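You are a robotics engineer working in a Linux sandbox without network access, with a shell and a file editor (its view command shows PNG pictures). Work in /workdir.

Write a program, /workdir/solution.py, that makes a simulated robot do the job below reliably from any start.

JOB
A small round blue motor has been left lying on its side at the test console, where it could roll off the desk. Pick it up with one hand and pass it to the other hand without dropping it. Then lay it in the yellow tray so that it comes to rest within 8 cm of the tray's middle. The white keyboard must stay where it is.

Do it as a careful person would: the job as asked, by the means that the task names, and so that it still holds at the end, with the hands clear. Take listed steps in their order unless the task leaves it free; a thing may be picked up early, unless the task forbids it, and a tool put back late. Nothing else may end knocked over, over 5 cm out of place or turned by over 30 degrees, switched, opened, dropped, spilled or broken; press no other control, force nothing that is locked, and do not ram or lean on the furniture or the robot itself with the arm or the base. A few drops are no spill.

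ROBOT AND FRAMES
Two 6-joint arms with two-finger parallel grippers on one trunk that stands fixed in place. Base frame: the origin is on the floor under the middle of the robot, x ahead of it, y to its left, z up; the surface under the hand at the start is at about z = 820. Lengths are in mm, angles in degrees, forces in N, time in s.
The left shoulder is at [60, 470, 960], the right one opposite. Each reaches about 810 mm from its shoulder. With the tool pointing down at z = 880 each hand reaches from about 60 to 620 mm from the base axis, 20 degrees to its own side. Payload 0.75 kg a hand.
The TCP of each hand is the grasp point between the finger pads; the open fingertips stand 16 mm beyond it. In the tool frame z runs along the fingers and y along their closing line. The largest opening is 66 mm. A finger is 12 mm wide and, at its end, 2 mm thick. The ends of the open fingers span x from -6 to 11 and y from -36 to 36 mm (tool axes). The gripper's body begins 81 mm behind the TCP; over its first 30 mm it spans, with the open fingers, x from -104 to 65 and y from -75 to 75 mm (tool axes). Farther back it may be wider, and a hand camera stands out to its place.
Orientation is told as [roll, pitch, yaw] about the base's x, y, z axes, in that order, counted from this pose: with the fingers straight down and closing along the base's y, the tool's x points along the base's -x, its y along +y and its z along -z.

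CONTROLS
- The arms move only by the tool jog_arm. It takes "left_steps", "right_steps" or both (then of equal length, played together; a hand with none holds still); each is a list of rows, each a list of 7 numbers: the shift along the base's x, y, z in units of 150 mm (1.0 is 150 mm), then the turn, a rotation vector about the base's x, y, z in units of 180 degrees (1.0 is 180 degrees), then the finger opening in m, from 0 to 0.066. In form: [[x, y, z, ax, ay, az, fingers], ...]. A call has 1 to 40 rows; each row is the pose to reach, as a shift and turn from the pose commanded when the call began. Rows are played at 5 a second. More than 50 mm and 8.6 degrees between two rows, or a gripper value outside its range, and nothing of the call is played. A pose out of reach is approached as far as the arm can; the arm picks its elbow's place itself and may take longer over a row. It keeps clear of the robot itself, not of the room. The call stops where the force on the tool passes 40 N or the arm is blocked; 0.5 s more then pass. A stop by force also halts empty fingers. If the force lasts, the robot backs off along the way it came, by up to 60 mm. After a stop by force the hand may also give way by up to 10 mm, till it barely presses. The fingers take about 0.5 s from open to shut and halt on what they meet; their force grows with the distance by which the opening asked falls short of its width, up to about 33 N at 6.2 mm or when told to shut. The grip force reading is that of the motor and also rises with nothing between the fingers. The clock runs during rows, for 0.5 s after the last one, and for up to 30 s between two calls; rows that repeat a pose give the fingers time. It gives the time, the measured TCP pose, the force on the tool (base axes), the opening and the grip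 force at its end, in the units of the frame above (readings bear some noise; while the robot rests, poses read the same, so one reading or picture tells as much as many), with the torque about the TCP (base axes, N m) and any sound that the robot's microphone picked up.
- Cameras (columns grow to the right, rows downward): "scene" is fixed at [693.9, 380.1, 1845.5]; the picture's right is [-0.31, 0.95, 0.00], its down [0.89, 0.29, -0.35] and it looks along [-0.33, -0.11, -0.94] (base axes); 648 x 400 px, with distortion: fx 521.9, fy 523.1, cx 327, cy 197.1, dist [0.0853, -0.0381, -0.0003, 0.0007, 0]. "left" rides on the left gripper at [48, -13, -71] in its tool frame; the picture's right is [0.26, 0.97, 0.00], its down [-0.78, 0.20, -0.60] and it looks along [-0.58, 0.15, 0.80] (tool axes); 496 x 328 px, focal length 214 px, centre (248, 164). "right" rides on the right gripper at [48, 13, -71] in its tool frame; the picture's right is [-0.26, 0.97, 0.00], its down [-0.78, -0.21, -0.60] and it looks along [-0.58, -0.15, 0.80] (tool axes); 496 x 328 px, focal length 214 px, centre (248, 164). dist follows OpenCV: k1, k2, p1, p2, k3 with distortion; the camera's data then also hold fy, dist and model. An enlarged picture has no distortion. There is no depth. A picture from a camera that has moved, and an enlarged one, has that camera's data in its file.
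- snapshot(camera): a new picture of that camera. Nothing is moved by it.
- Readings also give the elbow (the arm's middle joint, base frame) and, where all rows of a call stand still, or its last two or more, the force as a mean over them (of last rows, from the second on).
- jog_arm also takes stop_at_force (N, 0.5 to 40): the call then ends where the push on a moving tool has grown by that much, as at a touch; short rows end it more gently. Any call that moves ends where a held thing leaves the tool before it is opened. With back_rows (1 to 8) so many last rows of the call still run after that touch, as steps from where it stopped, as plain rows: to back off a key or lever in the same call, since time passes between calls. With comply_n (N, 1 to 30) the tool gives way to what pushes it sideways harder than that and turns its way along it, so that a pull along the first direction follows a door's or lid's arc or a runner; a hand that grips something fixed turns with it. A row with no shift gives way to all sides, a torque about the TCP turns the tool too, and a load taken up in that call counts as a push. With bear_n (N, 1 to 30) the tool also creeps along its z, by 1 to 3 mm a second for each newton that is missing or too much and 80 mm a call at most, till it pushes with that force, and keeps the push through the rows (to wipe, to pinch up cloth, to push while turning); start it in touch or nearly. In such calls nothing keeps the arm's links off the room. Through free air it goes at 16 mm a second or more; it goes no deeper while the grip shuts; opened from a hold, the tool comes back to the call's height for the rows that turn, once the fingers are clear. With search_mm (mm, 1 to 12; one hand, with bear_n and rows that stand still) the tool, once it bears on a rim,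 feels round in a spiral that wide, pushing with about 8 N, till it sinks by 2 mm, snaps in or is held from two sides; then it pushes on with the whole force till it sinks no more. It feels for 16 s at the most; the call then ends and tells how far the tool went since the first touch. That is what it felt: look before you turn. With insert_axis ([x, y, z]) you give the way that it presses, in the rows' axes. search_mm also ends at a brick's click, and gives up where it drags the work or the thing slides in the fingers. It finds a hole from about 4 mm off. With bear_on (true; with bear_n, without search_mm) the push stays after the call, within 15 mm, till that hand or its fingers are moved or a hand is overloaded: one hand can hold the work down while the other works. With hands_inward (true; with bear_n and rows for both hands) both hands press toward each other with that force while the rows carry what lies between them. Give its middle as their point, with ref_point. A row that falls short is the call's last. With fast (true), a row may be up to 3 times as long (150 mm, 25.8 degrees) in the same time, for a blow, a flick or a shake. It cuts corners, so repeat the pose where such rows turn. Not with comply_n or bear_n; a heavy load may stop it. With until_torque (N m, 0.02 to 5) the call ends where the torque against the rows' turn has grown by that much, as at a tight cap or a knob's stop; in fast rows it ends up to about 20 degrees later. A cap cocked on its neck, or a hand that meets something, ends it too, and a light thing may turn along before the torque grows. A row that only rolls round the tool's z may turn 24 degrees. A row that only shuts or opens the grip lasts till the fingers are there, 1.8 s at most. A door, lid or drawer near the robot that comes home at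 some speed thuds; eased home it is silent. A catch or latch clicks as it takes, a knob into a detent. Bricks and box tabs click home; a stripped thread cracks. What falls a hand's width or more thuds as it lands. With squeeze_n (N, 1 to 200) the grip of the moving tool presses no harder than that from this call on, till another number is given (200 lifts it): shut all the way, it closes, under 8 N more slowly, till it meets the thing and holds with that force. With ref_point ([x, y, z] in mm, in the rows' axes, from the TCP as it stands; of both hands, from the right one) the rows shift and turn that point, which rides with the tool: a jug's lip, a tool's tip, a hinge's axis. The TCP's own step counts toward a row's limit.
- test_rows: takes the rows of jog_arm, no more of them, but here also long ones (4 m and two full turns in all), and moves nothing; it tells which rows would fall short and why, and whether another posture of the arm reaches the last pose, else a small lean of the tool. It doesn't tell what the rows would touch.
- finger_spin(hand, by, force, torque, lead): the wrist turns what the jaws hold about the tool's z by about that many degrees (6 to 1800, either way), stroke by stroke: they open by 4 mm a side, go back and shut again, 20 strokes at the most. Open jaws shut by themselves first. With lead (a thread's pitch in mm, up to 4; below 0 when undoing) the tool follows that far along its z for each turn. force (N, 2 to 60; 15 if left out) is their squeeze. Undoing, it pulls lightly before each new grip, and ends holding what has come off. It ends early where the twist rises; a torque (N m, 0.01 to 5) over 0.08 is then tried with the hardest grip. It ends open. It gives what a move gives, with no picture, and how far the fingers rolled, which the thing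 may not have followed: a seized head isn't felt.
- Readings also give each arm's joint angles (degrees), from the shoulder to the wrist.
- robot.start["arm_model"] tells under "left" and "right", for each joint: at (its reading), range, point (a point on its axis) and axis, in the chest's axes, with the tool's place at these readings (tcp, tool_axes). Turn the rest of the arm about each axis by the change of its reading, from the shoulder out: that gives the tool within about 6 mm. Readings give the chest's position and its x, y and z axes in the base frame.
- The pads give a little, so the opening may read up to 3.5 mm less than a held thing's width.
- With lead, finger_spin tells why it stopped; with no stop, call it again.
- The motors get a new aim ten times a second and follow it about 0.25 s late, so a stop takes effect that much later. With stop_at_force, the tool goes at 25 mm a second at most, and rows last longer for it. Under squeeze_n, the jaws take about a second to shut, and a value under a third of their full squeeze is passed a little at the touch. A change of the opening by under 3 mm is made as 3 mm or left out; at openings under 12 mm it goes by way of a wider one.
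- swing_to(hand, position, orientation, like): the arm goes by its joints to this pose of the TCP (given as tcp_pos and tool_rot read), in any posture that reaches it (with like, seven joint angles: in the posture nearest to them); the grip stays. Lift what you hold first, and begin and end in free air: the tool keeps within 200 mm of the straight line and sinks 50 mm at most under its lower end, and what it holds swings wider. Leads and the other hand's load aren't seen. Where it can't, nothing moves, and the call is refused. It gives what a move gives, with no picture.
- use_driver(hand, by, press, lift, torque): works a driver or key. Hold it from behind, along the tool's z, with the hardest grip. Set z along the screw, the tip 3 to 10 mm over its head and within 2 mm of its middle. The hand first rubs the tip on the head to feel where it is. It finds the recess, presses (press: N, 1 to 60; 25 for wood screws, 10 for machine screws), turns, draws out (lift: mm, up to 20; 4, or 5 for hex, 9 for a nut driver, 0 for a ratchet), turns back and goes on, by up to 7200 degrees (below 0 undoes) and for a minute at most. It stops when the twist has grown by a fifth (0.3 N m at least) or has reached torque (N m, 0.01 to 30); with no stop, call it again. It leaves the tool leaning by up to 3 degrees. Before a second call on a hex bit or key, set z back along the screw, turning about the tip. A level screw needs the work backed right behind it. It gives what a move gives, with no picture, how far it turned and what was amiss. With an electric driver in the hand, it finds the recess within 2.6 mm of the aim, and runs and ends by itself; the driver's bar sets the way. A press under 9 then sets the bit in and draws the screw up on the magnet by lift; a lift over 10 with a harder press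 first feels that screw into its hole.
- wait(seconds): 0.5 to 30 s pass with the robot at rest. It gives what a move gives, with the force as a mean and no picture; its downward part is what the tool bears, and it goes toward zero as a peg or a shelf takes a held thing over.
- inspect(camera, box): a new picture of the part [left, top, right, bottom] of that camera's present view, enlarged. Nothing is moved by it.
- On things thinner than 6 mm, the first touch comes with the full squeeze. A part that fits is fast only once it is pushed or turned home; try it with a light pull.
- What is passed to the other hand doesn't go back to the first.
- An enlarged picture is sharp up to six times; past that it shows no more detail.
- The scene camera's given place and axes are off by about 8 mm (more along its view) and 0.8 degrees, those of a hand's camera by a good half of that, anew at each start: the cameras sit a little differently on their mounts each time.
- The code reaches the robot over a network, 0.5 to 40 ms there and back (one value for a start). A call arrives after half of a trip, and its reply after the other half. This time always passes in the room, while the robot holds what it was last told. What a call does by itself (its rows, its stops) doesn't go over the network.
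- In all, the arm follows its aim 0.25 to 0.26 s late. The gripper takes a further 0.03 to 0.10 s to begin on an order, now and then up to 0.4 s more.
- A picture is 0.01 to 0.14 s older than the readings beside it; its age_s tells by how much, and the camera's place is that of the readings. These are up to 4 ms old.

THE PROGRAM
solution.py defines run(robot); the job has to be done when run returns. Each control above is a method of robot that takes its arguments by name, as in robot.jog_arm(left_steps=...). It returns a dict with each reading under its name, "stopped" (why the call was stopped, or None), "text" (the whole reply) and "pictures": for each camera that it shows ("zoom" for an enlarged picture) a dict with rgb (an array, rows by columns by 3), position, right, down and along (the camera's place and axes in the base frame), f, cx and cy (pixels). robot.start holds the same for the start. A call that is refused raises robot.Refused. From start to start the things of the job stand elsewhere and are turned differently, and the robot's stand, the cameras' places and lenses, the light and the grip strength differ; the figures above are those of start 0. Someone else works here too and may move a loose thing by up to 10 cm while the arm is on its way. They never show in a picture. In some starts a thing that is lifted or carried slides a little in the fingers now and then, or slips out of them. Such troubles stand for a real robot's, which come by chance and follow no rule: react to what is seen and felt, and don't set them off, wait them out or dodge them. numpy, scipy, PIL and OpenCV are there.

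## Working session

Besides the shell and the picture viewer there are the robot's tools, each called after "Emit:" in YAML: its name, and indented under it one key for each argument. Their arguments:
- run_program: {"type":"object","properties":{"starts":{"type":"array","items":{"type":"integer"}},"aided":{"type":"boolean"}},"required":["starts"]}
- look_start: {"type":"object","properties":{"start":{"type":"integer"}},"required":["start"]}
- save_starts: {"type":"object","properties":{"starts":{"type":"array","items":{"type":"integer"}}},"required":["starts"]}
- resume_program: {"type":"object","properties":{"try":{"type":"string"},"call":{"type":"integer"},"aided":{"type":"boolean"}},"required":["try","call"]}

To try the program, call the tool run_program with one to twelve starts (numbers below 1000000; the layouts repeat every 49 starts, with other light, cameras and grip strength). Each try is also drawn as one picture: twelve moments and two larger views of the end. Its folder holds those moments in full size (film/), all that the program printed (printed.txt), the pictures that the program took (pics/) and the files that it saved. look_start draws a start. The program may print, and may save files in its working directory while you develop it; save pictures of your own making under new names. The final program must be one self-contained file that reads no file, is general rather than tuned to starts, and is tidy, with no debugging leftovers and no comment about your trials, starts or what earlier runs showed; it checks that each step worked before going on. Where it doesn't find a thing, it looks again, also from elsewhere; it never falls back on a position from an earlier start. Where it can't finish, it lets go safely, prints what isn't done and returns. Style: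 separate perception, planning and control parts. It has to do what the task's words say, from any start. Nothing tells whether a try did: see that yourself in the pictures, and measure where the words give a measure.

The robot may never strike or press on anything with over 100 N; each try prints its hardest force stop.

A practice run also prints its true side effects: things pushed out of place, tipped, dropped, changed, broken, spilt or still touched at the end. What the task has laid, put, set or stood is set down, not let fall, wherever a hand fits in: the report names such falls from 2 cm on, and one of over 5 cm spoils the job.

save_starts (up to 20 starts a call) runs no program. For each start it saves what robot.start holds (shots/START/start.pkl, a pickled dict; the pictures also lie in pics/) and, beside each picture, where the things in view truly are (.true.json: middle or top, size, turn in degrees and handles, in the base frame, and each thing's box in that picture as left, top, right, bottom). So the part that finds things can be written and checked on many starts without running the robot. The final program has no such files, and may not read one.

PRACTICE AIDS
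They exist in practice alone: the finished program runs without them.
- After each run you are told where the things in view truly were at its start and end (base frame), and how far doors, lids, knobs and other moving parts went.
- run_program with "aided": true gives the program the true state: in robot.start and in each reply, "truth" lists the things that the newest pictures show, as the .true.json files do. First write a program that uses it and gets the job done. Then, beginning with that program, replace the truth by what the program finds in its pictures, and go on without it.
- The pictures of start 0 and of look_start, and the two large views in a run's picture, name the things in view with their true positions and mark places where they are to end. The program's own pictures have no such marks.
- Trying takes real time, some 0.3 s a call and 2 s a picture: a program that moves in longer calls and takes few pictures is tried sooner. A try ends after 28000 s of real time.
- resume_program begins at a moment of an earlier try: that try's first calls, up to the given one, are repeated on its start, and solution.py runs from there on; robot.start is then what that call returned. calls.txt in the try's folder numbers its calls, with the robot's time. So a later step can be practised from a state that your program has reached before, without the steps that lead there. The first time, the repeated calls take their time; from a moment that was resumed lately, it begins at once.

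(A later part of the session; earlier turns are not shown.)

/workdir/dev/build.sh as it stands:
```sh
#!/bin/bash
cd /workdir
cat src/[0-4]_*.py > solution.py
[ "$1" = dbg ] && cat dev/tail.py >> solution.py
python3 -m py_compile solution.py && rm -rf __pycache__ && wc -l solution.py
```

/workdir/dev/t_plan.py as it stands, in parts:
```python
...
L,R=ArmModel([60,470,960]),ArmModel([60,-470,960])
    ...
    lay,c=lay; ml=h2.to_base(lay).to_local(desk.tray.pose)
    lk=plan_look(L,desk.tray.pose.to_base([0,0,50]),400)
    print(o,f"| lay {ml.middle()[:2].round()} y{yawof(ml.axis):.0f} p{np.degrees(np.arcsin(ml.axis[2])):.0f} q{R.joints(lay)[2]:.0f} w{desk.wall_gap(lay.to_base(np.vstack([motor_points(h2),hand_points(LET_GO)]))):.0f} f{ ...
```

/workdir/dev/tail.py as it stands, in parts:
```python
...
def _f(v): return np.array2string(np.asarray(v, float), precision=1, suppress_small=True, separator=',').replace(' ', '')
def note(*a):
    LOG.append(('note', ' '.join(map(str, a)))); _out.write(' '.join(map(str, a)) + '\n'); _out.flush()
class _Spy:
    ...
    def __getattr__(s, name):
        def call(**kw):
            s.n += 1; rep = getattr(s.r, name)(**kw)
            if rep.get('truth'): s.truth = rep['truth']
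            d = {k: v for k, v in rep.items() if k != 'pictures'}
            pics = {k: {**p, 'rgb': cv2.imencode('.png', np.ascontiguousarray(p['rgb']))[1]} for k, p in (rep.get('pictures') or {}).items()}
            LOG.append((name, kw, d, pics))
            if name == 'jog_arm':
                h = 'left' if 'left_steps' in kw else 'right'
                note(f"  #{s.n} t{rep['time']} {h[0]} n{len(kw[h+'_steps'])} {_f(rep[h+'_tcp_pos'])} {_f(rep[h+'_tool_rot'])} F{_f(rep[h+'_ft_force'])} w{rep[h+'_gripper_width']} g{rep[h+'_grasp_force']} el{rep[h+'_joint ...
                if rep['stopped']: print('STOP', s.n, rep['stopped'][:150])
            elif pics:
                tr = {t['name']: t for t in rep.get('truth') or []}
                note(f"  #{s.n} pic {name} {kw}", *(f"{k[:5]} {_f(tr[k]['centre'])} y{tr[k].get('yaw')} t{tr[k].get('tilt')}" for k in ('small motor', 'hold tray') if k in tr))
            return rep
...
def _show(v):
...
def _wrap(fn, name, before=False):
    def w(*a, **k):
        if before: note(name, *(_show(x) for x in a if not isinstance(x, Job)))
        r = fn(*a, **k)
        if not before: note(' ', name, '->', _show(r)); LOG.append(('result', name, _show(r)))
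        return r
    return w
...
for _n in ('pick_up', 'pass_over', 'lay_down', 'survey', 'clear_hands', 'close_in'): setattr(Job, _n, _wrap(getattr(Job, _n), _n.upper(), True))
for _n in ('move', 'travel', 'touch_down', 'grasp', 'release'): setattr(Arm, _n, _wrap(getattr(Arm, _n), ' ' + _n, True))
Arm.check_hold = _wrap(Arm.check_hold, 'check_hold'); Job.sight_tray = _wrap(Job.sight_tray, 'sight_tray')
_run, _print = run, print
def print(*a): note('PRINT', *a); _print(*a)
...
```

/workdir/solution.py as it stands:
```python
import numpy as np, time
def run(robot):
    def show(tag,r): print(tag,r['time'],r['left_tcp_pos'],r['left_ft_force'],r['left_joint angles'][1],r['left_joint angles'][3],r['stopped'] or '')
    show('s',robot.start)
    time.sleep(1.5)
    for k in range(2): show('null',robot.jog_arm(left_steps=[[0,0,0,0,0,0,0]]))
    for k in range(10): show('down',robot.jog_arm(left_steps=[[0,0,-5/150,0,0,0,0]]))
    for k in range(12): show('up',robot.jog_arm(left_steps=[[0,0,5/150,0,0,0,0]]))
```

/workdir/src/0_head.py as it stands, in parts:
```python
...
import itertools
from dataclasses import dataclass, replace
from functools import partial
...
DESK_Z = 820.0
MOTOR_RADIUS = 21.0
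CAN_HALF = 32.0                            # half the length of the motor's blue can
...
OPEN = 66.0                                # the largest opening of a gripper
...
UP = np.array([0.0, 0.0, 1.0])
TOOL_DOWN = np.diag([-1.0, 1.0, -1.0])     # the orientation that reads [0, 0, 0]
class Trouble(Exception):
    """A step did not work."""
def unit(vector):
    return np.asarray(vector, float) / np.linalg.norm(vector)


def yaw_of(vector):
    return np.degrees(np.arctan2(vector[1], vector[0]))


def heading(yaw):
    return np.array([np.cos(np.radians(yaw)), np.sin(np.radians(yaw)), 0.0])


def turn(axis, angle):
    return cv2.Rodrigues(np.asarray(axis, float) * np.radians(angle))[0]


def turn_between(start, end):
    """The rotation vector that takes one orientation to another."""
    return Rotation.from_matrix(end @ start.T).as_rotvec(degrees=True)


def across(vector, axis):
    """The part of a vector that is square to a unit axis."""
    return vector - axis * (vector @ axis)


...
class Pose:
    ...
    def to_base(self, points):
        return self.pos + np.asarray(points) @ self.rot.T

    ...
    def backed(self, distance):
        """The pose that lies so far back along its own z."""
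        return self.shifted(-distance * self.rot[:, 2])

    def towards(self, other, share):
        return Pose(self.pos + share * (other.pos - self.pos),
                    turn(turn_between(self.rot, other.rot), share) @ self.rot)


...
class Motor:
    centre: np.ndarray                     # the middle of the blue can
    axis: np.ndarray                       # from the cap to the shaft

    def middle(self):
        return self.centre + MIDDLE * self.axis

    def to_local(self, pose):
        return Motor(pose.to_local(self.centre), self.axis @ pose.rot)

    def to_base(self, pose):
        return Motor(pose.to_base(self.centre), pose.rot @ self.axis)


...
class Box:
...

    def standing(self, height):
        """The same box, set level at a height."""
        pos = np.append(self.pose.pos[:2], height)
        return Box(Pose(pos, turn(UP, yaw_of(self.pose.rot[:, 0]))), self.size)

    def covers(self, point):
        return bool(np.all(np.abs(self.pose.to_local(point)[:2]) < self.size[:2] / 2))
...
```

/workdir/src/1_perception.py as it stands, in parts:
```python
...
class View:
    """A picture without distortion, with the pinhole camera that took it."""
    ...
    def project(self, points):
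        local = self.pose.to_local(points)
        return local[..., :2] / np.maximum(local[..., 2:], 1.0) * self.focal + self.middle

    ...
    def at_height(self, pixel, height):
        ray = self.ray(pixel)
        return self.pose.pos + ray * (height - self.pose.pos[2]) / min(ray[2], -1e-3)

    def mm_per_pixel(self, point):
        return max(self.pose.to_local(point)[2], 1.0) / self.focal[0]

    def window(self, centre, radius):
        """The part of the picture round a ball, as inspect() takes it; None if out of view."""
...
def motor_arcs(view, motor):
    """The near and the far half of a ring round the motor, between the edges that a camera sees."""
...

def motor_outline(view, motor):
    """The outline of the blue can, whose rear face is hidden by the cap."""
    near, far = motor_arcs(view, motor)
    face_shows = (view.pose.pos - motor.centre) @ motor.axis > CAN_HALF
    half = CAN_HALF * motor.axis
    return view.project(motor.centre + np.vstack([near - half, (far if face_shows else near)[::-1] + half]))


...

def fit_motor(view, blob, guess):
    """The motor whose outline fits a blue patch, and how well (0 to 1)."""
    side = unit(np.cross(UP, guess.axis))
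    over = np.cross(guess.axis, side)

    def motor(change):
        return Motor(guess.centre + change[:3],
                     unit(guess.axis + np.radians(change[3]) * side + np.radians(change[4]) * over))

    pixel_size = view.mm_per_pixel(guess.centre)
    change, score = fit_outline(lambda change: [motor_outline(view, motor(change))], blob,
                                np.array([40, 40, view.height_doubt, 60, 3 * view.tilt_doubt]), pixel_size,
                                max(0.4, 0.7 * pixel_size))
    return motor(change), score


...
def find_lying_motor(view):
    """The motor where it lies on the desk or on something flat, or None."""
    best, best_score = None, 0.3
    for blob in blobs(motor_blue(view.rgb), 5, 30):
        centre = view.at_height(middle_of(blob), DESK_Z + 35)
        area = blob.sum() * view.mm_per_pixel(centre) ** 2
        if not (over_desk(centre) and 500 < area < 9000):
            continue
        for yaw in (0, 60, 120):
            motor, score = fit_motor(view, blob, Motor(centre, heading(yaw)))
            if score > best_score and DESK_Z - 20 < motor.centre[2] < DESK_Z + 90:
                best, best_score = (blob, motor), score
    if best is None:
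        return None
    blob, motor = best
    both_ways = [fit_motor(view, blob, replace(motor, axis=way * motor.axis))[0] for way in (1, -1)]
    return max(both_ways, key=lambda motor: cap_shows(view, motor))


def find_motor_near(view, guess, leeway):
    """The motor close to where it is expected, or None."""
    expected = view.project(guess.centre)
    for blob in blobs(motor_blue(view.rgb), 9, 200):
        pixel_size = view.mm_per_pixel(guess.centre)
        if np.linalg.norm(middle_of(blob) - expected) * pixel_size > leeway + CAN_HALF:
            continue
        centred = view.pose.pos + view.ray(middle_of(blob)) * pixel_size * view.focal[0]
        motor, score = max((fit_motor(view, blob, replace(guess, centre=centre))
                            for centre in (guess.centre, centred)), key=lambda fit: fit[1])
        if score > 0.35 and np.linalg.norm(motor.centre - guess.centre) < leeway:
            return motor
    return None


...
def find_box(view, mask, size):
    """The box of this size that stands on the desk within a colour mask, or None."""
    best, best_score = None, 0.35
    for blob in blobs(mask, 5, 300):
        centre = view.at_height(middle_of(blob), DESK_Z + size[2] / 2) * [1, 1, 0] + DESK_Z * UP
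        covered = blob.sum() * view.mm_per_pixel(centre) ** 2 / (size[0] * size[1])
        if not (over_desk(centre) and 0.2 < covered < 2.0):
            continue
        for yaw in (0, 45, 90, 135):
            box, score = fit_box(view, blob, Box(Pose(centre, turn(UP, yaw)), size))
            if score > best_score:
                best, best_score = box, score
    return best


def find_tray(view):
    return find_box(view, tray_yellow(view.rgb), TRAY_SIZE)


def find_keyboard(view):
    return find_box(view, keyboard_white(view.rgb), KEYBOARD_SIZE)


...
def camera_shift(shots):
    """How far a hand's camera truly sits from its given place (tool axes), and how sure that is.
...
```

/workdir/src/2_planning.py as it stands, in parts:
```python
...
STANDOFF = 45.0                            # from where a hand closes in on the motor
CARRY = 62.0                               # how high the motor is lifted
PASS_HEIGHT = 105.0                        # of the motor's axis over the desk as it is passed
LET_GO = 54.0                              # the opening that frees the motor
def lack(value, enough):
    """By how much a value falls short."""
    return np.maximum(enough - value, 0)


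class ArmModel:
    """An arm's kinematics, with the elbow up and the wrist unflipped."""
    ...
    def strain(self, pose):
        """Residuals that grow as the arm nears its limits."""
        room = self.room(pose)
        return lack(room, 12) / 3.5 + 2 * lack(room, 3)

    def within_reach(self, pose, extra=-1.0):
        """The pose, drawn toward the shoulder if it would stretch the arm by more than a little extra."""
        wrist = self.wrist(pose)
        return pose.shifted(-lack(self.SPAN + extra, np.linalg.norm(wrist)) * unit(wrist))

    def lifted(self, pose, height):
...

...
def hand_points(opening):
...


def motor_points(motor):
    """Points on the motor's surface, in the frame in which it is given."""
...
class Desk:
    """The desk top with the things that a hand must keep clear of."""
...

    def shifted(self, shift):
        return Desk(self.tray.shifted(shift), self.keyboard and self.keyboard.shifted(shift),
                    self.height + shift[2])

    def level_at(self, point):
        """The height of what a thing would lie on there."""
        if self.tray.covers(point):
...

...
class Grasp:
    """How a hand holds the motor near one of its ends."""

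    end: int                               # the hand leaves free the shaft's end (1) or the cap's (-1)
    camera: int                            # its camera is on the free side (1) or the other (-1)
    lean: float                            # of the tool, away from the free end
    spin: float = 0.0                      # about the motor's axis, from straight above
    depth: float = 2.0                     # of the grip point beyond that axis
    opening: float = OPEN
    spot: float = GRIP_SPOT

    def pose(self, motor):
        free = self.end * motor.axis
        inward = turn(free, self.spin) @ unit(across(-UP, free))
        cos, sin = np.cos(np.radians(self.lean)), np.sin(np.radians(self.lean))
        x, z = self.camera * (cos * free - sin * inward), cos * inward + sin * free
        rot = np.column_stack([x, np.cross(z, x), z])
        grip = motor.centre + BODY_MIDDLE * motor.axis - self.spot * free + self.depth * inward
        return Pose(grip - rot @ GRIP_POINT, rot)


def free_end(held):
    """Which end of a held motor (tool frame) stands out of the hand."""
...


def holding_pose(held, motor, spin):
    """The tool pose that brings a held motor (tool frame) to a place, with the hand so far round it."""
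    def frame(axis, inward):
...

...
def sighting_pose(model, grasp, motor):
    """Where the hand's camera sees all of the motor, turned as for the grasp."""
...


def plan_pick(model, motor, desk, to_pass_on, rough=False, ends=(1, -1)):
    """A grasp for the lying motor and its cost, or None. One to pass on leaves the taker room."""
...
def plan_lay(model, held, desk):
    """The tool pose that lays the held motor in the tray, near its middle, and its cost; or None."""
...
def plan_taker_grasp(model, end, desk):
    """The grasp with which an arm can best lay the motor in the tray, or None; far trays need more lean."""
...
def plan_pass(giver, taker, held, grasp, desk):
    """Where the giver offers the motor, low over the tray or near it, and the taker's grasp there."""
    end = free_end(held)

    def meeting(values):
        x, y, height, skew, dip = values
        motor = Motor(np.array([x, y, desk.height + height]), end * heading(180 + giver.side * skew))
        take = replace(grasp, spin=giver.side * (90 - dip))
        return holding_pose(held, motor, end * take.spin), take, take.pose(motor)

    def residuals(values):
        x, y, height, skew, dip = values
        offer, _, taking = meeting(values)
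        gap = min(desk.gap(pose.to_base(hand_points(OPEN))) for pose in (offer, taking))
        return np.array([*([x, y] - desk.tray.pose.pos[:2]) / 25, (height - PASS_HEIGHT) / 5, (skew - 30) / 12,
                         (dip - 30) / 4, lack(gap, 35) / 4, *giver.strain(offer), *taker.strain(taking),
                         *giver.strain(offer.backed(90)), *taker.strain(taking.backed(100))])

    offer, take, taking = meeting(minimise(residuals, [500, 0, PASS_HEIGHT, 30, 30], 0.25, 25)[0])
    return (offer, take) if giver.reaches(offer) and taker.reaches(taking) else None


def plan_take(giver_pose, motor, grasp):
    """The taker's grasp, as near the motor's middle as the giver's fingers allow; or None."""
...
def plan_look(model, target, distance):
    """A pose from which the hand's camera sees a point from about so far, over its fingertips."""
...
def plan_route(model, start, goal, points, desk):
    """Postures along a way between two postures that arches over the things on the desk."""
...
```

View /workdir/dev/m.png

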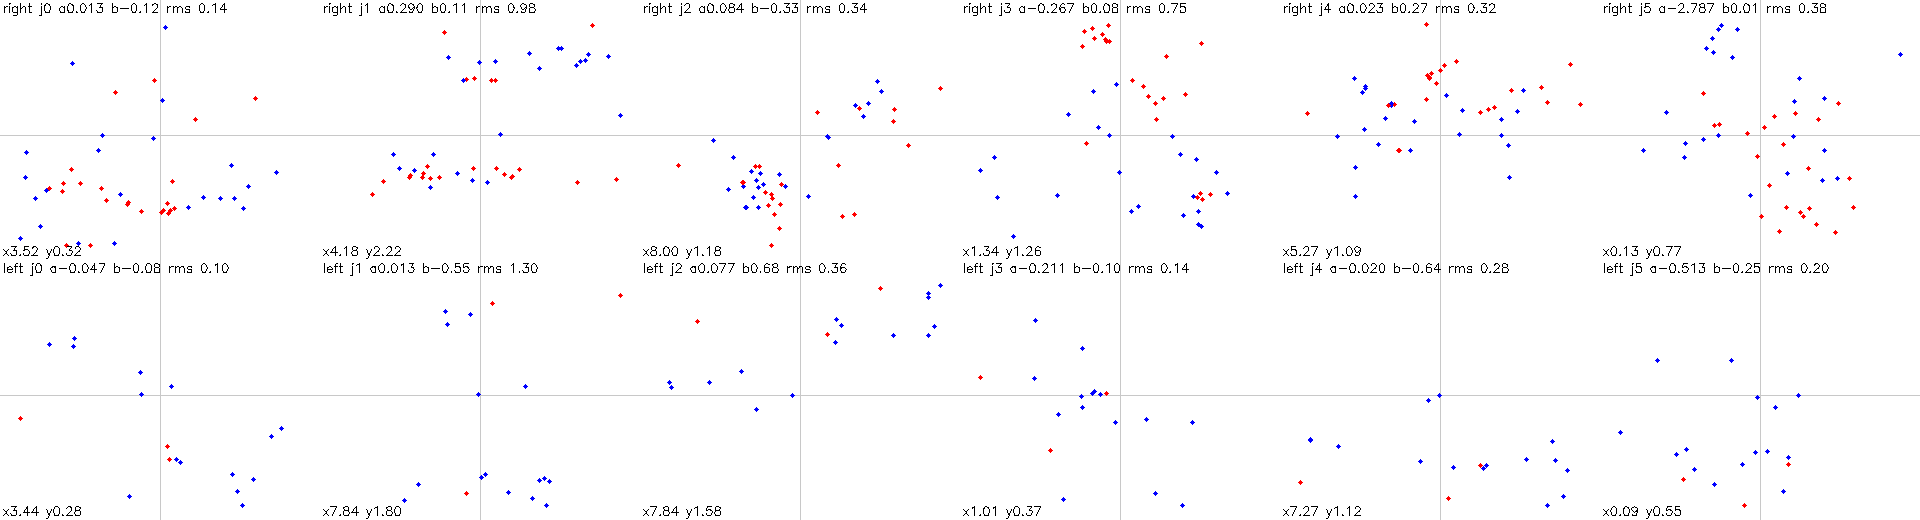

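```bash
cd /workdir && python3 - <<'E'
def sub(path,pairs):
    s=open(path).read()
    for a,b in pairs:
        assert s.count(a)==1,(path,a,s.count(a)); s=s.replace(a,b)
    open(path,'w').write(s)
sub('src/0_head.py',[
("from dataclasses import dataclass, replace","from dataclasses import dataclass, field, replace"),
('''    axis: np.ndarray                       # from the cap to the shaft
''','''    axis: np.ndarray                       # from the cap to the shaft
    top: np.ndarray = field(default_factory=UP.copy)   # the side that was up, opposite its flat foot
'''),
("return Motor(pose.to_local(self.centre), self.axis @ pose.rot)","return Motor(pose.to_local(self.centre), self.axis @ pose.rot, self.top @ pose.rot)"),
("return Motor(pose.to_base(self.centre), pose.rot @ self.axis)","return Motor(pose.to_base(self.centre), pose.rot @ self.axis, pose.rot @ self.top)"),
('''    def to_local(self, pose):
        return Motor''','''    def shifted(self, shift):
        return replace(self, centre=self.centre + shift)

    def to_local(self, pose):
        return Motor'''),
('''    def standing(self, height):
        """The same box, set level at a height."""
        pos = np.append(self.pose.pos[:2], height)
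        return Box(Pose(pos, turn(UP, yaw_of(self.pose.rot[:, 0]))), self.size)

''',''),
])
sub('src/1_perception.py',[
('''    def mm_per_pixel(self, point):''','''    def slid_to(self, point, height):
        """The point at a height that looks the same as another."""
        return self.at_height(self.project(point), height)

    def mm_per_pixel(self, point):'''),
('''def motor_outline(view, motor):
    """The outline of the blue can, whose rear face is hidden by the cap."""
    near, far = motor_arcs(view, motor)
    face_shows = (view.pose.pos - motor.centre) @ motor.axis > CAN_HALF
    half = CAN_HALF * motor.axis
    return view.project(motor.centre + np.vstack([near - half, (far if face_shows else near)[::-1] + half]))
''','''def motor_outlines(view, motor):
    """The outlines of the blue can and of its face by the shaft, as its side may mirror something pale."""
    near, far = motor_arcs(view, motor)
    rear, front = motor.centre - CAN_HALF * motor.axis, motor.centre + CAN_HALF * motor.axis
    if (view.pose.pos - front) @ motor.axis < 0:
        return [view.project(np.vstack([rear + near, front + near[::-1]]))]
    return [view.project(np.vstack([end + near, front + far[::-1]])) for end in (rear, front)]
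'''),
('''def fit_motor(view, blob, guess):
    """The motor whose outline fits a blue patch, and how well (0 to 1)."""''','''def fit_motor(view, blob, guess, yaw_doubt, tilt_doubt):
    """The motor whose outline fits a blue patch, and how well (0 to 1)."""'''),
('''        return Motor(guess.centre + change[:3],
                     unit(guess.axis + np.radians(change[3]) * side + np.radians(change[4]) * over))
''','''        return replace(guess, centre=guess.centre + change[:3],
                       axis=unit(guess.axis + np.radians(change[3]) * side + np.radians(change[4]) * over))
'''),
('''lambda change: [motor_outline(view, motor(change))], blob,
                                np.array([40, 40, view.height_doubt, 60, 3 * view.tilt_doubt]), pixel_size,''','''lambda change: motor_outlines(view, motor(change)), blob,
                                np.array([40, 40, view.height_doubt, yaw_doubt, tilt_doubt]), pixel_size,'''),
("Motor(centre, heading(yaw)))","Motor(centre, heading(yaw)), 60, view.tilt_doubt)"),
('''    both_ways = [fit_motor(view, blob, replace(motor, axis=way * motor.axis))[0] for way in (1, -1)]''','''    both_ways = [fit_motor(view, blob, replace(motor, axis=way * motor.axis), 60, view.tilt_doubt)[0]
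                 for way in (1, -1)]'''),
('''def find_motor_near(view, guess, leeway):
    """The motor close to where it is expected, or None."""''','''def find_motor_near(view, guess, leeway, tilt_doubt):
    """The motor close to where it is expected, or None."""'''),
("replace(guess, centre=centre))","replace(guess, centre=centre), 3 * tilt_doubt, tilt_doubt)"),
('''    """The box of this size that stands on the desk within a colour mask, or None."""''','''    """The box of this size that stands on the desk within a colour mask, set level; or None."""'''),
('''                best, best_score = box, score
    return best
''','''                best, best_score = box, score
    if best is None:
        return None
    top = view.slid_to(best.pose.to_base(size[2] * UP), DESK_Z + size[2])
    return Box(Pose(top - size[2] * UP, turn(UP, yaw_of(best.pose.rot[:, 0]))), size)
'''),
])
sub('src/2_planning.py',[
("def within_reach(self, pose, extra=-1.0):","def within_reach(self, pose, extra=-7.0):"),
("    spin: float = 0.0                      # about the motor's axis, from straight above","    spin: float = 0.0                      # about the motor's axis, from its top"),
("inward = turn(free, self.spin) @ unit(across(-UP, free))","inward = turn(free, self.spin) @ unit(across(-motor.top, free))"),
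('''        x, y, height, skew, dip = values
        motor = Motor(np.array([x, y, desk.height + height]), end * heading(180 + giver.side * skew))
        take = replace(grasp, spin=giver.side * (90 - dip))
        return holding_pose(held, motor, end * take.spin), take, take.pose(motor)
''','''        x, y, height, skew, giver_spin, taker_spin = values
        place = Motor(np.array([x, y, desk.height + height]), end * heading(180 + giver.side * skew))
        offer = holding_pose(held, place, end * giver.side * giver_spin)
        take = replace(grasp, spin=giver.side * taker_spin)
        return offer, take, take.pose(held.to_base(offer))
'''),
('''        x, y, height, skew, dip = values
        offer, _, taking = meeting(values)
''','''        x, y, height, skew, giver_spin, taker_spin = values
        offer, _, taking = meeting(values)
        ways = [unit(across(pose.rot[:, 2], offer.rot @ held.axis)) for pose in (offer, taking)]
        apart = np.degrees(np.arccos(ways[0] @ ways[1]))
'''),
('''                         (dip - 30) / 4, lack(gap, 35) / 4, *giver.strain(offer), *taker.strain(taking),
''','''                         (giver_spin - apart / 2) / 8, (taker_spin - 90) / 2, lack(apart, 86), lack(gap, 35) / 4,
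                         *giver.strain(offer), *taker.strain(taking),
'''),
("[500, 0, PASS_HEIGHT, 30, 30]","[500, 0, PASS_HEIGHT, 30, 45, 90]"),
('''    """Where the giver offers the motor, low over the tray or near it, and the taker's grasp there."""''','''    """Where the giver offers the motor, low over the tray or near it, and the taker's grasp there.

    The taker comes from the motor's side, so that one of its fingers lies flat on the foot.
    """'''),
])
E
cat > src/3_control.py <<'E'
# ======================================================================================
# Control
# ======================================================================================

BRISK, GENTLE = 30.0, 10.0                 # top speeds, in mm a row
MOST_ROWS = 40


class Rig:
    """The robot with its newest readings and its fixed camera."""

    def __init__(self, robot):
        self.robot = robot
        self.readings = robot.start

    def call(self, control, **arguments):
        try:
            return getattr(self.robot, control)(**arguments)
        except self.robot.Refused as refusal:
            raise Trouble(f"{control} was refused: {refusal}") from refusal

    def act(self, control, **arguments):
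        self.readings = self.call(control, **arguments)

    def picture(self, camera, window=None):
        if window is None:
            return self.call("snapshot", camera=camera)["pictures"][camera]
        return self.call("inspect", camera=camera, box=window)["pictures"]["zoom"]

    def look(self, window=None):
        return View(self.picture("scene", window))


class Friction:
    """Where the soft joints come to rest against their command, learnt from each move.

    Each rests at a bias, give or take a band: it stays short on the side that it came from.
    """

    BAND = np.array([0.18, 1.15, 0.42, 0.22, 0.25, 0.2])

    def __init__(self):
        self.bias, self.band = np.zeros(6), self.BAND.copy()
        self.doubt = np.array([np.diag([0.2, 0.25 * band]) ** 2 for band in self.BAND])

    def offset(self, pull):
        """Posture less command, where each joint is pulled along one way (1), the other (-1) or not (0)."""
        return self.bias - self.band * pull

    def unsettle(self, amount):
        self.doubt[:, 0, 0] += amount ** 2

    def learn(self, offset, pull, noise):
        """A Kalman update for each joint that was pulled along."""
        surprise = offset - self.offset(pull)
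        for joint in np.flatnonzero(np.abs(pull) == 1):
            weights = np.array([1, -pull[joint]])
            shared = self.doubt[joint] @ weights
            gain = shared / (weights @ shared + noise ** 2)
            self.doubt[joint] += np.diag([0.04, 0.03]) ** 2 - np.outer(gain, shared)
            self.bias[joint] += gain[0] * surprise[joint]
            self.band[joint] += gain[1] * surprise[joint]
        self.band = np.clip(self.band, 0.5 * self.BAND, 1.5 * self.BAND)


class Arm:
    """One arm with its gripper and camera."""

    def __init__(self, rig, name):
        self.rig, self.name = rig, name
        start = rig.readings
        self.model = ArmModel(np.add(start["chest position"], start["arm_model"][name]["point"][1]))
        self.friction = Friction()
        self.held = None                   # the motor in the tool frame, while this hand has it
        self.drift = np.zeros(3)           # where this arm reckons things to be, less the fixed camera
        self.opening = OPEN
        self.command = self.command_for(self.joints, 0)
        self.finger_shots = []
        self.camera_shift = np.zeros(3)
        self.calibrate(start["pictures"][name])

    def reading(self, what):
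        return self.rig.readings[f"{self.name}_{what}"]

    @property
    def pose(self):
        rot = Rotation.from_euler("xyz", self.reading("tool_rot"), degrees=True).as_matrix() @ TOOL_DOWN
        return Pose(np.array(self.reading("tcp_pos")), rot)

    @property
    def joints(self):
        return self.model.joints(self.pose)

    @property
    def width(self):
        return self.reading("gripper_width")

    def points(self):
        """Points on the hand and on what it holds, in the tool frame."""
        return np.vstack([hand_points(OPEN)] + ([motor_points(self.held)] if self.held else []))

    # ---- seeing ----

    def calibrate(self, picture):
        """Refine the camera's place with one more picture of the wide open fingers."""
        if len(self.finger_shots) < 3 and self.width > OPEN - 7:
            self.finger_shots.append((View(picture), self.pose, self.width))
            shift, score = camera_shift(self.finger_shots)
            if score > 0.45:
                self.camera_shift = shift

    def look(self):
        picture = self.rig.picture(self.name)
        self.calibrate(picture)
        return View(picture, self.pose.rot @ self.camera_shift)

    def sight(self, expected, leeway, tilt_doubt):
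        """The motor as this hand's camera sees it near an expected place."""
        motor = find_motor_near(self.look(), expected, leeway, tilt_doubt)
        if motor is None:
            raise Trouble(f"the {self.name} hand does not see the motor where it should be")
        return motor

    def carried(self):
        """Where the held motor is; it is measured anew, since it may slide in the fingers."""
        motor = find_motor_near(self.look(), self.held.to_base(self.pose), 40, 3)
        if motor is not None:
            self.held = motor.to_local(self.pose)
        return self.held.to_base(self.pose)

    # ---- moving ----

    def sag(self, joints):
        return self.model.sag(joints, self.held is not None)

    def command_for(self, joints, pull):
        return joints - self.sag(joints) - self.friction.offset(pull)

    def play(self, commands):
        """Send joint commands as rows; False if the call was cut short."""
        origin = self.model.pose(self.command)
        rows = [[*((pose.pos - origin.pos) / 150).tolist(), *(turn_between(origin.rot, pose.rot) / 180).tolist(),
                 self.opening / 1000] for pose in map(self.model.pose, commands)]
        self.rig.act("jog_arm", **{f"{self.name}_steps": rows})
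        stopped = self.rig.readings["stopped"]
        self.command = self.command_for(self.joints, 0) if stopped else commands[-1]
        if stopped:
            self.friction.unsettle(self.friction.band)
        if self.held and self.width < 1.5 * MOTOR_RADIUS:
            self.held = None
            raise Trouble(f"the motor slipped out of the {self.name} hand")
        return not stopped

    def timed(self, way, speed):
        """Postures for successive rows along a way, easing in and out, and slower when stretched."""
        poses = [self.model.pose(joints) for joints in way]
        lengths = [max(np.linalg.norm(b.pos - a.pos), 5 * np.linalg.norm(turn_between(a.rot, b.rot)), 9 * elbow)
                   for a, b, elbow in zip(poses, poses[1:], np.abs(np.diff(way[:, 2])))]
        marks = np.cumsum([0, *lengths])
        shares = np.linspace(0, 1, int(np.ceil(1.5 * marks[-1] / speed)) + 2)[1:]
        reached = marks[-1] * shares ** 2 * (3 - 2 * shares)
        return np.column_stack([np.interp(reached, marks, angles) for angles in way.T])

    def follow(self, way, speed):
        """Go through a list of postures, then ease the joints where they are; False if stopped."""
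        start = last = self.joints
        commands, pull = [], np.zeros(6)
        for joints in self.timed(np.array([start, *way]), speed):
            pull, last = np.clip(pull + (joints - last) / 0.08, -1, 1), joints
            commands.append(self.command_for(joints, pull))
        rows = commands + 2 * commands[-1:] + [self.command_for(last, 0)]
        if not all(self.play(rows[first:first + MOST_ROWS]) for first in range(0, len(rows), MOST_ROWS)):
            return False
        self.friction.unsettle(0.005 * np.linalg.norm(last - start))
        self.friction.learn(self.joints - self.sag(self.joints) - commands[-1], pull, 0.01 * speed)
        return True

    def line_to(self, goal):
        return [self.model.joints(self.model.within_reach(self.pose.towards(goal, share), 6))
                for share in np.linspace(0, 1, 9)[1:]]

    def miss(self, goal):
        """How far the tool is from a pose; two degrees count as a millimetre."""
        return max(np.linalg.norm(goal.pos - self.pose.pos), np.linalg.norm(turn_between(self.pose.rot, goal.rot)) / 2)

    def move(self, goal, speed=GENTLE, tolerance=2.0):
        """Go straight to a pose, and correct what the arm falls short by."""
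        stops = 0
        for _ in range(4):
            if self.miss(goal) <= tolerance or stops == 2:
                break
            stops += not self.follow(self.line_to(goal), speed / (1 + stops))
        if self.miss(goal) > tolerance + 8:
            raise Trouble(f"the {self.name} hand did not get to its place")

    def travel(self, goal, desk, tolerance=6.0):
        """Go to a far pose, over the things on the desk."""
        desk = desk and desk.shifted(self.drift)
        for speed in (BRISK, BRISK / 2, GENTLE):
            if self.follow(plan_route(self.model, self.joints, self.model.joints(goal), self.points(), desk), speed):
                return self.move(goal, tolerance=tolerance)
        raise Trouble(f"the {self.name} arm is blocked")

    def touch_down(self, goal):
        """Lower the hand to about a pose, in steps, until it stays behind because it bears on something."""
        step = 3.0
        self.move(goal.shifted(14 * UP), tolerance=2.5)
        postures = [self.model.joints(self.model.within_reach(self.pose.shifted(-depth * UP), 6))
                    for depth in np.arange(0, 42, step)]
        pull = np.clip((postures[-1] - postures[0]) / 0.5, -1, 1)
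        behind = 0.0
        for number, joints in enumerate(postures[1:]):
            height = self.pose.pos[2]
            if not self.play([self.command_for(joints, pull)]):
                return
            behind = max(behind + 0.8 * step - (height - self.pose.pos[2]), 0) if number else 0.0
            if behind > 4:
                self.play([self.command_for(self.joints, 0)])
                return
        raise Trouble("the motor does not come to bear on anything")

    # ---- gripping ----

    def set_fingers(self, *openings):
        for opening in openings:
            self.opening = float(opening)
            self.play([self.command])

    def grasp(self, motor):
        """Close on the motor, gently at first, and check that it is between the fingers."""
        self.set_fingers(2 * MOTOR_RADIUS + 7, 2 * MOTOR_RADIUS - 1, 0)
        if not 2 * MOTOR_RADIUS - 5 < self.width < 2 * MOTOR_RADIUS + 9:
            self.set_fingers(OPEN)
            raise Trouble(f"the {self.name} hand did not get hold of the motor")
        self.held = motor.to_local(self.pose)
        self.friction.unsettle(0.2 * self.friction.band)

    def release(self):
        self.held = None
        self.set_fingers(self.width - 2, self.width + 4, max(LET_GO, self.width + 9))
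        self.friction.unsettle(0.2 * self.friction.band)


E
cat > src/4_job.py <<'E'
# ======================================================================================
# The job
# ======================================================================================

GOAL_RADIUS = 80.0                         # how near to the tray's middle the motor has to rest
CLEAR_HEIGHT = 1040.0                      # of a hand that is clear of everything on the desk
MOST_TROUBLES = 6


class Job:
    """Takes the next step that the state of things calls for, until the motor lies in the tray."""

    def __init__(self, robot):
        self.rig = Rig(robot)
        self.arms = [Arm(self.rig, name) for name in ("left", "right")]
        self.desk = None                   # as the fixed camera has it
        self.taker = None                  # the arm that the motor has been passed to
        self.laid = False

    def other(self, arm):
        return self.arms[arm is self.arms[0]]

    def holder(self):
        return next((arm for arm in self.arms if arm.held), None)

    def perform(self):
        troubles = 0
        while troubles < MOST_TROUBLES:
            try:
                if self.advance():
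                    return True
            except Trouble as trouble:
                troubles += 1
                print(f"Trouble: {trouble}.")
        return False

    def advance(self):
        """Take one step; True when the job is seen to be done."""
        holder = self.holder()
        if holder is None:
            self.clear_hands()
            motor = self.survey()
            if self.laid:
                self.laid = False
                if self.rests_in_tray(motor):
                    return True
                raise Trouble("the motor does not rest near the tray's middle")
            self.pick_up(motor)
        elif holder is self.taker:
            self.lay_down(holder)
        else:
            self.pass_over(holder, self.other(holder))
        return False

    # ---- looking ----

    def views(self, first):
        """Pictures of the desk: from the fixed camera, then by the free hands from several places."""
        yield first
        free = [arm for arm in self.arms if not arm.held]
        for arm in free:
            self.park(arm)
        yield self.rig.look()
        for arm in free:
            for x, y in ((600, 250), (520, 0), (720, 120), (620, 480)):
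                arm.travel(plan_look(arm.model, np.array([x, arm.model.side * y, DESK_Z]), 420), self.desk, 20)
                yield arm.look()
            self.park(arm)

    def search(self, find, name, first):
        for view in self.views(first):
            found = find(view)
            if found is not None:
                return view, found
        raise Trouble(f"the {name} is nowhere to be seen")

    def survey(self):
        """Find the tray, the keyboard and the lying motor."""
        scene = self.rig.look()
        self.desk = Desk(self.search(find_tray, "tray", scene)[1], find_keyboard(scene))
        view, motor = self.search(find_lying_motor, "motor", scene)
        return replace(motor, centre=view.slid_to(motor.centre, self.desk.level_at(motor.centre) + MOTOR_RADIUS))

    def rests_in_tray(self, motor):
        """Whether the motor lies in the tray, near enough to its middle, and stays there."""
        self.rig.act("wait", seconds=2)
        later = self.survey()
        offset = np.linalg.norm(self.desk.tray.pose.to_local(later.middle())[:2])
        print(f"The motor lies {offset:.0f} mm from the tray's middle.")
        return offset < GOAL_RADIUS - 5 and np.linalg.norm(later.centre - motor.centre) < 4

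    def line_up_with_tray(self, arm):
        """See tray and carried motor in the same picture, which tells how this arm drifts against it."""
        carried = arm.carried()
        scene, expected = self.rig.look(), carried.shifted(-arm.drift)
        self.desk = replace(self.desk, tray=find_tray(scene) or self.desk.tray)
        view = self.rig.look(scene.window(expected.centre, 90))
        motor = find_motor_near(view, expected, 45, 1)
        if motor is not None:
            arm.drift = carried.centre - view.slid_to(motor.centre, expected.centre[2])

    # ---- moving the hands out of the way ----

    def park(self, arm):
        spot = np.array([330.0, arm.model.side * 400, CLEAR_HEIGHT + 20])
        arm.travel(Pose(spot, TOOL_DOWN), self.desk, 25)

    def clear_hands(self):
        for arm in self.arms:
            if arm.pose.pos[2] < DESK_Z + 130:
                arm.move(arm.model.within_reach(arm.pose.backed(STANDOFF)), tolerance=8)
            if arm.opening != OPEN:
                arm.set_fingers(OPEN)
            if arm.pose.pos[2] < CLEAR_HEIGHT - 25:
                arm.move(arm.model.lifted(arm.pose, CLEAR_HEIGHT - arm.pose.pos[2]), BRISK, 15)
            if self.desk:
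                self.park(arm)

    # ---- the three steps ----

    def close_in(self, arm, grasp, motor, distance):
        """Bring the hand to so far from a grasp, steering by its camera; gives the motor as last seen."""
        def goal():
            return arm.model.within_reach(grasp.pose(motor).backed(distance), -7 if distance else 6)

        for _ in range(4):
            arm.move(goal(), tolerance=2.5 + distance / 15)
            motor = arm.sight(motor, 30, 1)
            if arm.miss(goal()) < 3 + distance / 8:
                break
        if arm.miss(goal()) > 7 + distance / 5:
            raise Trouble(f"the {arm.name} hand cannot line up with the motor")
        return motor

    def pick_up(self, rough):
        """Take the motor with the hand that is to lay it, or else with one that can pass it on."""
        plans = [(arm, plan_pick(arm.model, rough, self.desk, arm is not self.taker, True)) for arm in self.arms]
        plans = [(arm is not self.taker, plan[1], plan[0], arm) for arm, plan in plans if plan]
        if not plans:
            raise Trouble("neither hand can get at the motor")
        to_pass_on, _, grasp, arm = min(plans, key=lambda plan: plan[:2])
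        arm.travel(sighting_pose(arm.model, grasp, rough), self.desk, 12)
        motor = arm.sight(rough, 55, 3)
        arm.drift = motor.centre - rough.centre
        plan = plan_pick(arm.model, motor, self.desk.shifted(arm.drift), to_pass_on, ends=[grasp.end])
        if plan is None:
            raise Trouble("the hand cannot get at the motor")
        grasp = plan[0]
        motor = self.close_in(arm, grasp, motor, STANDOFF)
        arm.set_fingers(grasp.opening)
        motor = self.close_in(arm, grasp, motor, 0)
        arm.drift = motor.centre - rough.centre
        arm.grasp(motor)
        arm.move(arm.model.lifted(arm.pose, CARRY), tolerance=10)

    def pass_over(self, giver, taker):
        self.taker = None
        giver.carried()
        grasp = plan_taker_grasp(taker.model, -free_end(giver.held), self.desk)
        plan = grasp and plan_pass(giver.model, taker.model, giver.held, grasp, self.desk.shifted(giver.drift))
        if not plan:
            raise Trouble("there is no place to pass the motor")
        offer, grasp = plan
        giver.travel(offer, self.desk, 10)
        motor = giver.carried()
        taker.travel(grasp.pose(motor).backed(100), self.desk, 12)
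        motor = self.close_in(taker, grasp, taker.sight(motor, 50, 3), STANDOFF + 10)
        offset = motor.centre - giver.carried().centre
        grasp = plan_take(giver.pose.shifted(offset), motor, grasp)
        if grasp is None:
            raise Trouble("there is no room on the motor for the second hand")
        motor = self.close_in(taker, grasp, motor, 0)
        taker.drift = giver.drift + motor.centre - giver.held.to_base(giver.pose).centre
        taker.grasp(motor)
        giver.release()
        self.taker = taker
        giver.move(giver.model.within_reach(giver.pose.backed(90)), 2 * GENTLE, 12)

    def lay_down(self, arm):
        self.park(self.other(arm))
        arm.carried()
        for attempt in range(5):
            plan = plan_lay(arm.model, arm.held, self.desk.shifted(arm.drift))
            if plan is None:
                raise Trouble("the hand cannot reach into the tray")
            hover = arm.model.lifted(plan[0], CARRY if attempt == 0 else 45)
            if attempt > 1 and arm.miss(hover) < 6:
                break
            arm.travel(hover, self.desk, 4)
            self.line_up_with_tray(arm)
        arm.touch_down(plan[0])
        arm.release()
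        self.laid = True


def run(robot):
    Job(robot).perform()
E
python3 - <<'E'
s=open('/workdir/dev/tail.py').read()
s=s.replace("Arm.check_hold = _wrap(Arm.check_hold, 'check_hold'); Job.sight_tray = _wrap(Job.sight_tray, 'sight_tray')","""_carried, _line, _follow = Arm.carried, Job.line_up_with_tray, Arm.follow
def _c(a): r = _carried(a); note('  held', _show(a.held), 'drift', _f(a.drift)); return r
def _l(j, a): _line(j, a); note('  lined', _show(j.desk.shifted(a.drift)), 'drift', _f(a.drift))
def _fo(a, way, speed):
    r = _follow(a, way, speed); g = a.model.pose(way[-1])
    note('     err', _f(a.pose.pos - g.pos), 'dq', np.round(a.joints - way[-1], 2), 'bias', np.round(a.friction.bias[1:3], 2), 'band', np.round(a.friction.band[1:3], 2), 'v', speed); return r
Arm.carried, Job.line_up_with_tray, Arm.follow = _c, _l, _fo""")
s=s.replace("('move', 'travel', 'touch_down', 'grasp', 'release')","('travel', 'touch_down', 'grasp', 'release')")
s=s.replace("""note(f"  #{s.n} pic {name} {kw}",""","""note(f"  #{s.n} pic {name[0]} {kw['camera']}",""")
open('/workdir/dev/tail.py','w').write(s)
s=open('/workdir/dev/t_plan.py').read()
s=s.replace("lk=plan_look(L,desk.tray.pose.to_base([0,0,50]),400)\n","pass\n").replace(""",'| lg %.0f'%cKDTree(lk.to_base(hand_points(66))).query(R.lifted(lay,CARRY).to_base(hand_points(42)))[0].min()""","")
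open('/workdir/dev/t_plan.py','w').write(s)
E
python3 dev/t_plan.py 0 3 7 18 25 29 33 35; dev/build.sh dbg
```

```text
0 x614 e1 a25 t4 d-1 w65 q49 g3.6 | pass [486. -37. 925.] -149 s90 a30 sp16 g15 39 38 | lay [ 0. -0.] y-180 p0 q72 w22 f2.2 c0 | 0.2 0.4 0.1
3 x610 e1 a20 t-0 d0 w65 q54 g4.3 | pass [578.  41. 925.] -142 s90 a46 sp13 g16 35 40 no lay
7 x669 e1 a25 t15 d-5 w61 q47 g2.0 | pass [552.  28. 925.] -149 s90 a30 sp17 g15 35 36 | lay [31.  9.] y32 p-10 q44 w5 f3.8 c55 | 0.2 0.5 0.3
18 x650 e1 a28 t14 d-4 w62 q47 g2.1 | pass [475. -54. 925.] -150 s90 a30 sp17 g15 42 40 | lay [-0.  0.] y-0 p-0 q75 w22 f2.2 c0 | 0.2 0.3 0.1
25 x642 e1 a24 t6 d-2 w65 q49 g3.2 no taker grasp
29 x538 e-1 a20 t0 d1 w66 q59 g4.3 | pass [503.  16. 925.] 30 s90 a30 sp16 g16 40 38 | lay [ 0. -9.] y-162 p-1 q50 w19 f2.2 c1 | 0.3 0.5 0.3
33 x702 e1 a33 t28 d-8 w52 q43 g1.1 | pass [526. -15. 929.] -146 s90 a30 sp18 g15 33 33 | lay [-3.  5.] y-169 p-0 q51 w20 f2.0 c0 | 0.2 0.3 0.2
35 x715 e1 a33 t28 d-8 w52 q42 g1.0 | pass [550.  19. 928.] -145 s90 a38 sp18 g15 33 33 | lay [ 4. -8.] y-69 p3 q48 w14 f6.3 c6 | 0.3 0.8 0.3
1274 solution.py
```

```bash
cd /workdir && ls && wc -l src/* dev/* solution.py && cat dev/build.sh && cat src/0_head.py
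```

```text
dev
pics
runs
shots
solution.py
src
start0
     139 src/0_head.py
     290 src/1_perception.py
     342 src/2_planning.py
     243 src/3_control.py
     197 src/4_job.py
      29 dev/base.py
       5 dev/build.sh
      15 dev/col.py
      38 dev/dims.py
      59 dev/fing.py
      25 dev/hyst.py
      26 dev/hyst2.py
      14 dev/kin.py
      20 dev/lag.py
      15 dev/load.py
     289 dev/m.png
    8168 dev/m0.png
       9 dev/mont.py
     311 dev/old_planning.txt
      16 dev/pics.py
   11281 dev/sheet0.png
   11419 dev/sheet1.png
   11768 dev/sheet2.png
   11294 dev/sheet3.png
    3688 dev/sheet4.png
      27 dev/t_lay.py
      22 dev/t_plan.py
      12 dev/t_scene.py
      17 dev/tab.py
      63 dev/tail.py
      17 dev/torq.py
      23 dev/v1.py
      12 dev/v2.py
    1274 solution.py
   61167 total
#!/bin/bash
cd /workdir
cat src/[0-4]_*.py > solution.py
[ "$1" = dbg ] && cat dev/tail.py >> solution.py
python3 -m py_compile solution.py && rm -rf __pycache__ && wc -l solution.py
"""Pick up the blue motor with the left hand, pass it to the right hand, lay it in the yellow tray.

The left hand takes the motor near one end and leans away from the other, which the right hand
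then takes from the opposite side. Lengths are in mm and angles in degrees. An orientation is a
matrix whose columns are the axes of the tool (or thing) in the base frame.
"""
import itertools
from dataclasses import dataclass, field, replace
from functools import partial

import cv2
import numpy as np
from scipy.ndimage import map_coordinates
from scipy.optimize import least_squares
from scipy.spatial import cKDTree
from scipy.spatial.transform import Rotation

# ======================================================================================
# Sizes and geometry
# ======================================================================================

DESK_Z = 820.0
MOTOR_RADIUS = 21.0
CAN_HALF = 32.0                            # half the length of the motor's blue can
CAP_END = 40.0                             # from the can's middle to the end of the black cap
TERMINAL_END = 47.0                        # ... to the end of the terminals on the cap
SHAFT_END = 58.0                           # ... to the end of the shaft, on the other side
MIDDLE = (SHAFT_END - CAP_END) / 2         # ... to the middle of the whole motor
TRAY_SIZE = np.array([228.0, 168.0, 40.0])  # over its rim
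TRAY_WALL = 13.0
TRAY_FLOOR = 8.0
KEYBOARD_SIZE = np.array([450.0, 136.0, 22.0])
OPEN = 66.0                                # the largest opening of a gripper
FINGERTIP = 16.0                           # how far the fingertips stand beyond the TCP

LEFTWARD = np.array([0.0, 1.0, 0.0])
UP = np.array([0.0, 0.0, 1.0])
TOOL_DOWN = np.diag([-1.0, 1.0, -1.0])     # the orientation that reads [0, 0, 0]


class Trouble(Exception):
    """A step did not work."""


def unit(vector):
    return np.asarray(vector, float) / np.linalg.norm(vector)


def yaw_of(vector):
    return np.degrees(np.arctan2(vector[1], vector[0]))


def heading(yaw):
    return np.array([np.cos(np.radians(yaw)), np.sin(np.radians(yaw)), 0.0])


def turn(axis, angle):
    return cv2.Rodrigues(np.asarray(axis, float) * np.radians(angle))[0]


def turn_between(start, end):
    """The rotation vector that takes one orientation to another."""
    return Rotation.from_matrix(end @ start.T).as_rotvec(degrees=True)


def across(vector, axis):
    """The part of a vector that is square to a unit axis."""
    return vector - axis * (vector @ axis)


def minimise(residuals, start, step, rounds, bounds=(-np.inf, np.inf)):
    """The parameters with the least squared residuals, and that sum; slopes are taken over a step."""
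    def slopes(values):
        return np.column_stack([(residuals(values + change) - residuals(values - change)) / (2 * step)
                                for change in step * np.eye(len(values))])

    fit = least_squares(residuals, np.asarray(start, float), slopes, bounds, max_nfev=rounds, ftol=1e-3)
    return fit.x, 2 * fit.cost


@dataclass(frozen=True)
class Pose:
    pos: np.ndarray
    rot: np.ndarray

    def to_base(self, points):
        return self.pos + np.asarray(points) @ self.rot.T

    def to_local(self, points):
        return (np.asarray(points) - self.pos) @ self.rot

    def shifted(self, shift):
        return Pose(self.pos + shift, self.rot)

    def backed(self, distance):
        """The pose that lies so far back along its own z."""
        return self.shifted(-distance * self.rot[:, 2])

    def towards(self, other, share):
        return Pose(self.pos + share * (other.pos - self.pos),
                    turn(turn_between(self.rot, other.rot), share) @ self.rot)


@dataclass(frozen=True)
class Motor:
    centre: np.ndarray                     # the middle of the blue can
    axis: np.ndarray                       # from the cap to the shaft
    top: np.ndarray = field(default_factory=UP.copy)   # the side that was up, opposite its flat foot

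    def middle(self):
        return self.centre + MIDDLE * self.axis

    def shifted(self, shift):
        return replace(self, centre=self.centre + shift)

    def to_local(self, pose):
        return Motor(pose.to_local(self.centre), self.axis @ pose.rot, self.top @ pose.rot)

    def to_base(self, pose):
        return Motor(pose.to_base(self.centre), pose.rot @ self.axis, pose.rot @ self.top)


@dataclass(frozen=True)
class Box:
    pose: Pose                             # of the middle of its underside
    size: np.ndarray

    def shifted(self, shift):
        return Box(self.pose.shifted(shift), self.size)

    def covers(self, point):
        return bool(np.all(np.abs(self.pose.to_local(point)[:2]) < self.size[:2] / 2))

    def distance(self, points):
        """How far each point lies outside the box; negative within it."""
        beyond = np.abs(self.pose.to_local(points) - self.size[2] / 2 * UP) - self.size / 2
        return np.linalg.norm(np.maximum(beyond, 0), axis=-1) + np.minimum(beyond.max(axis=-1), 0)
```

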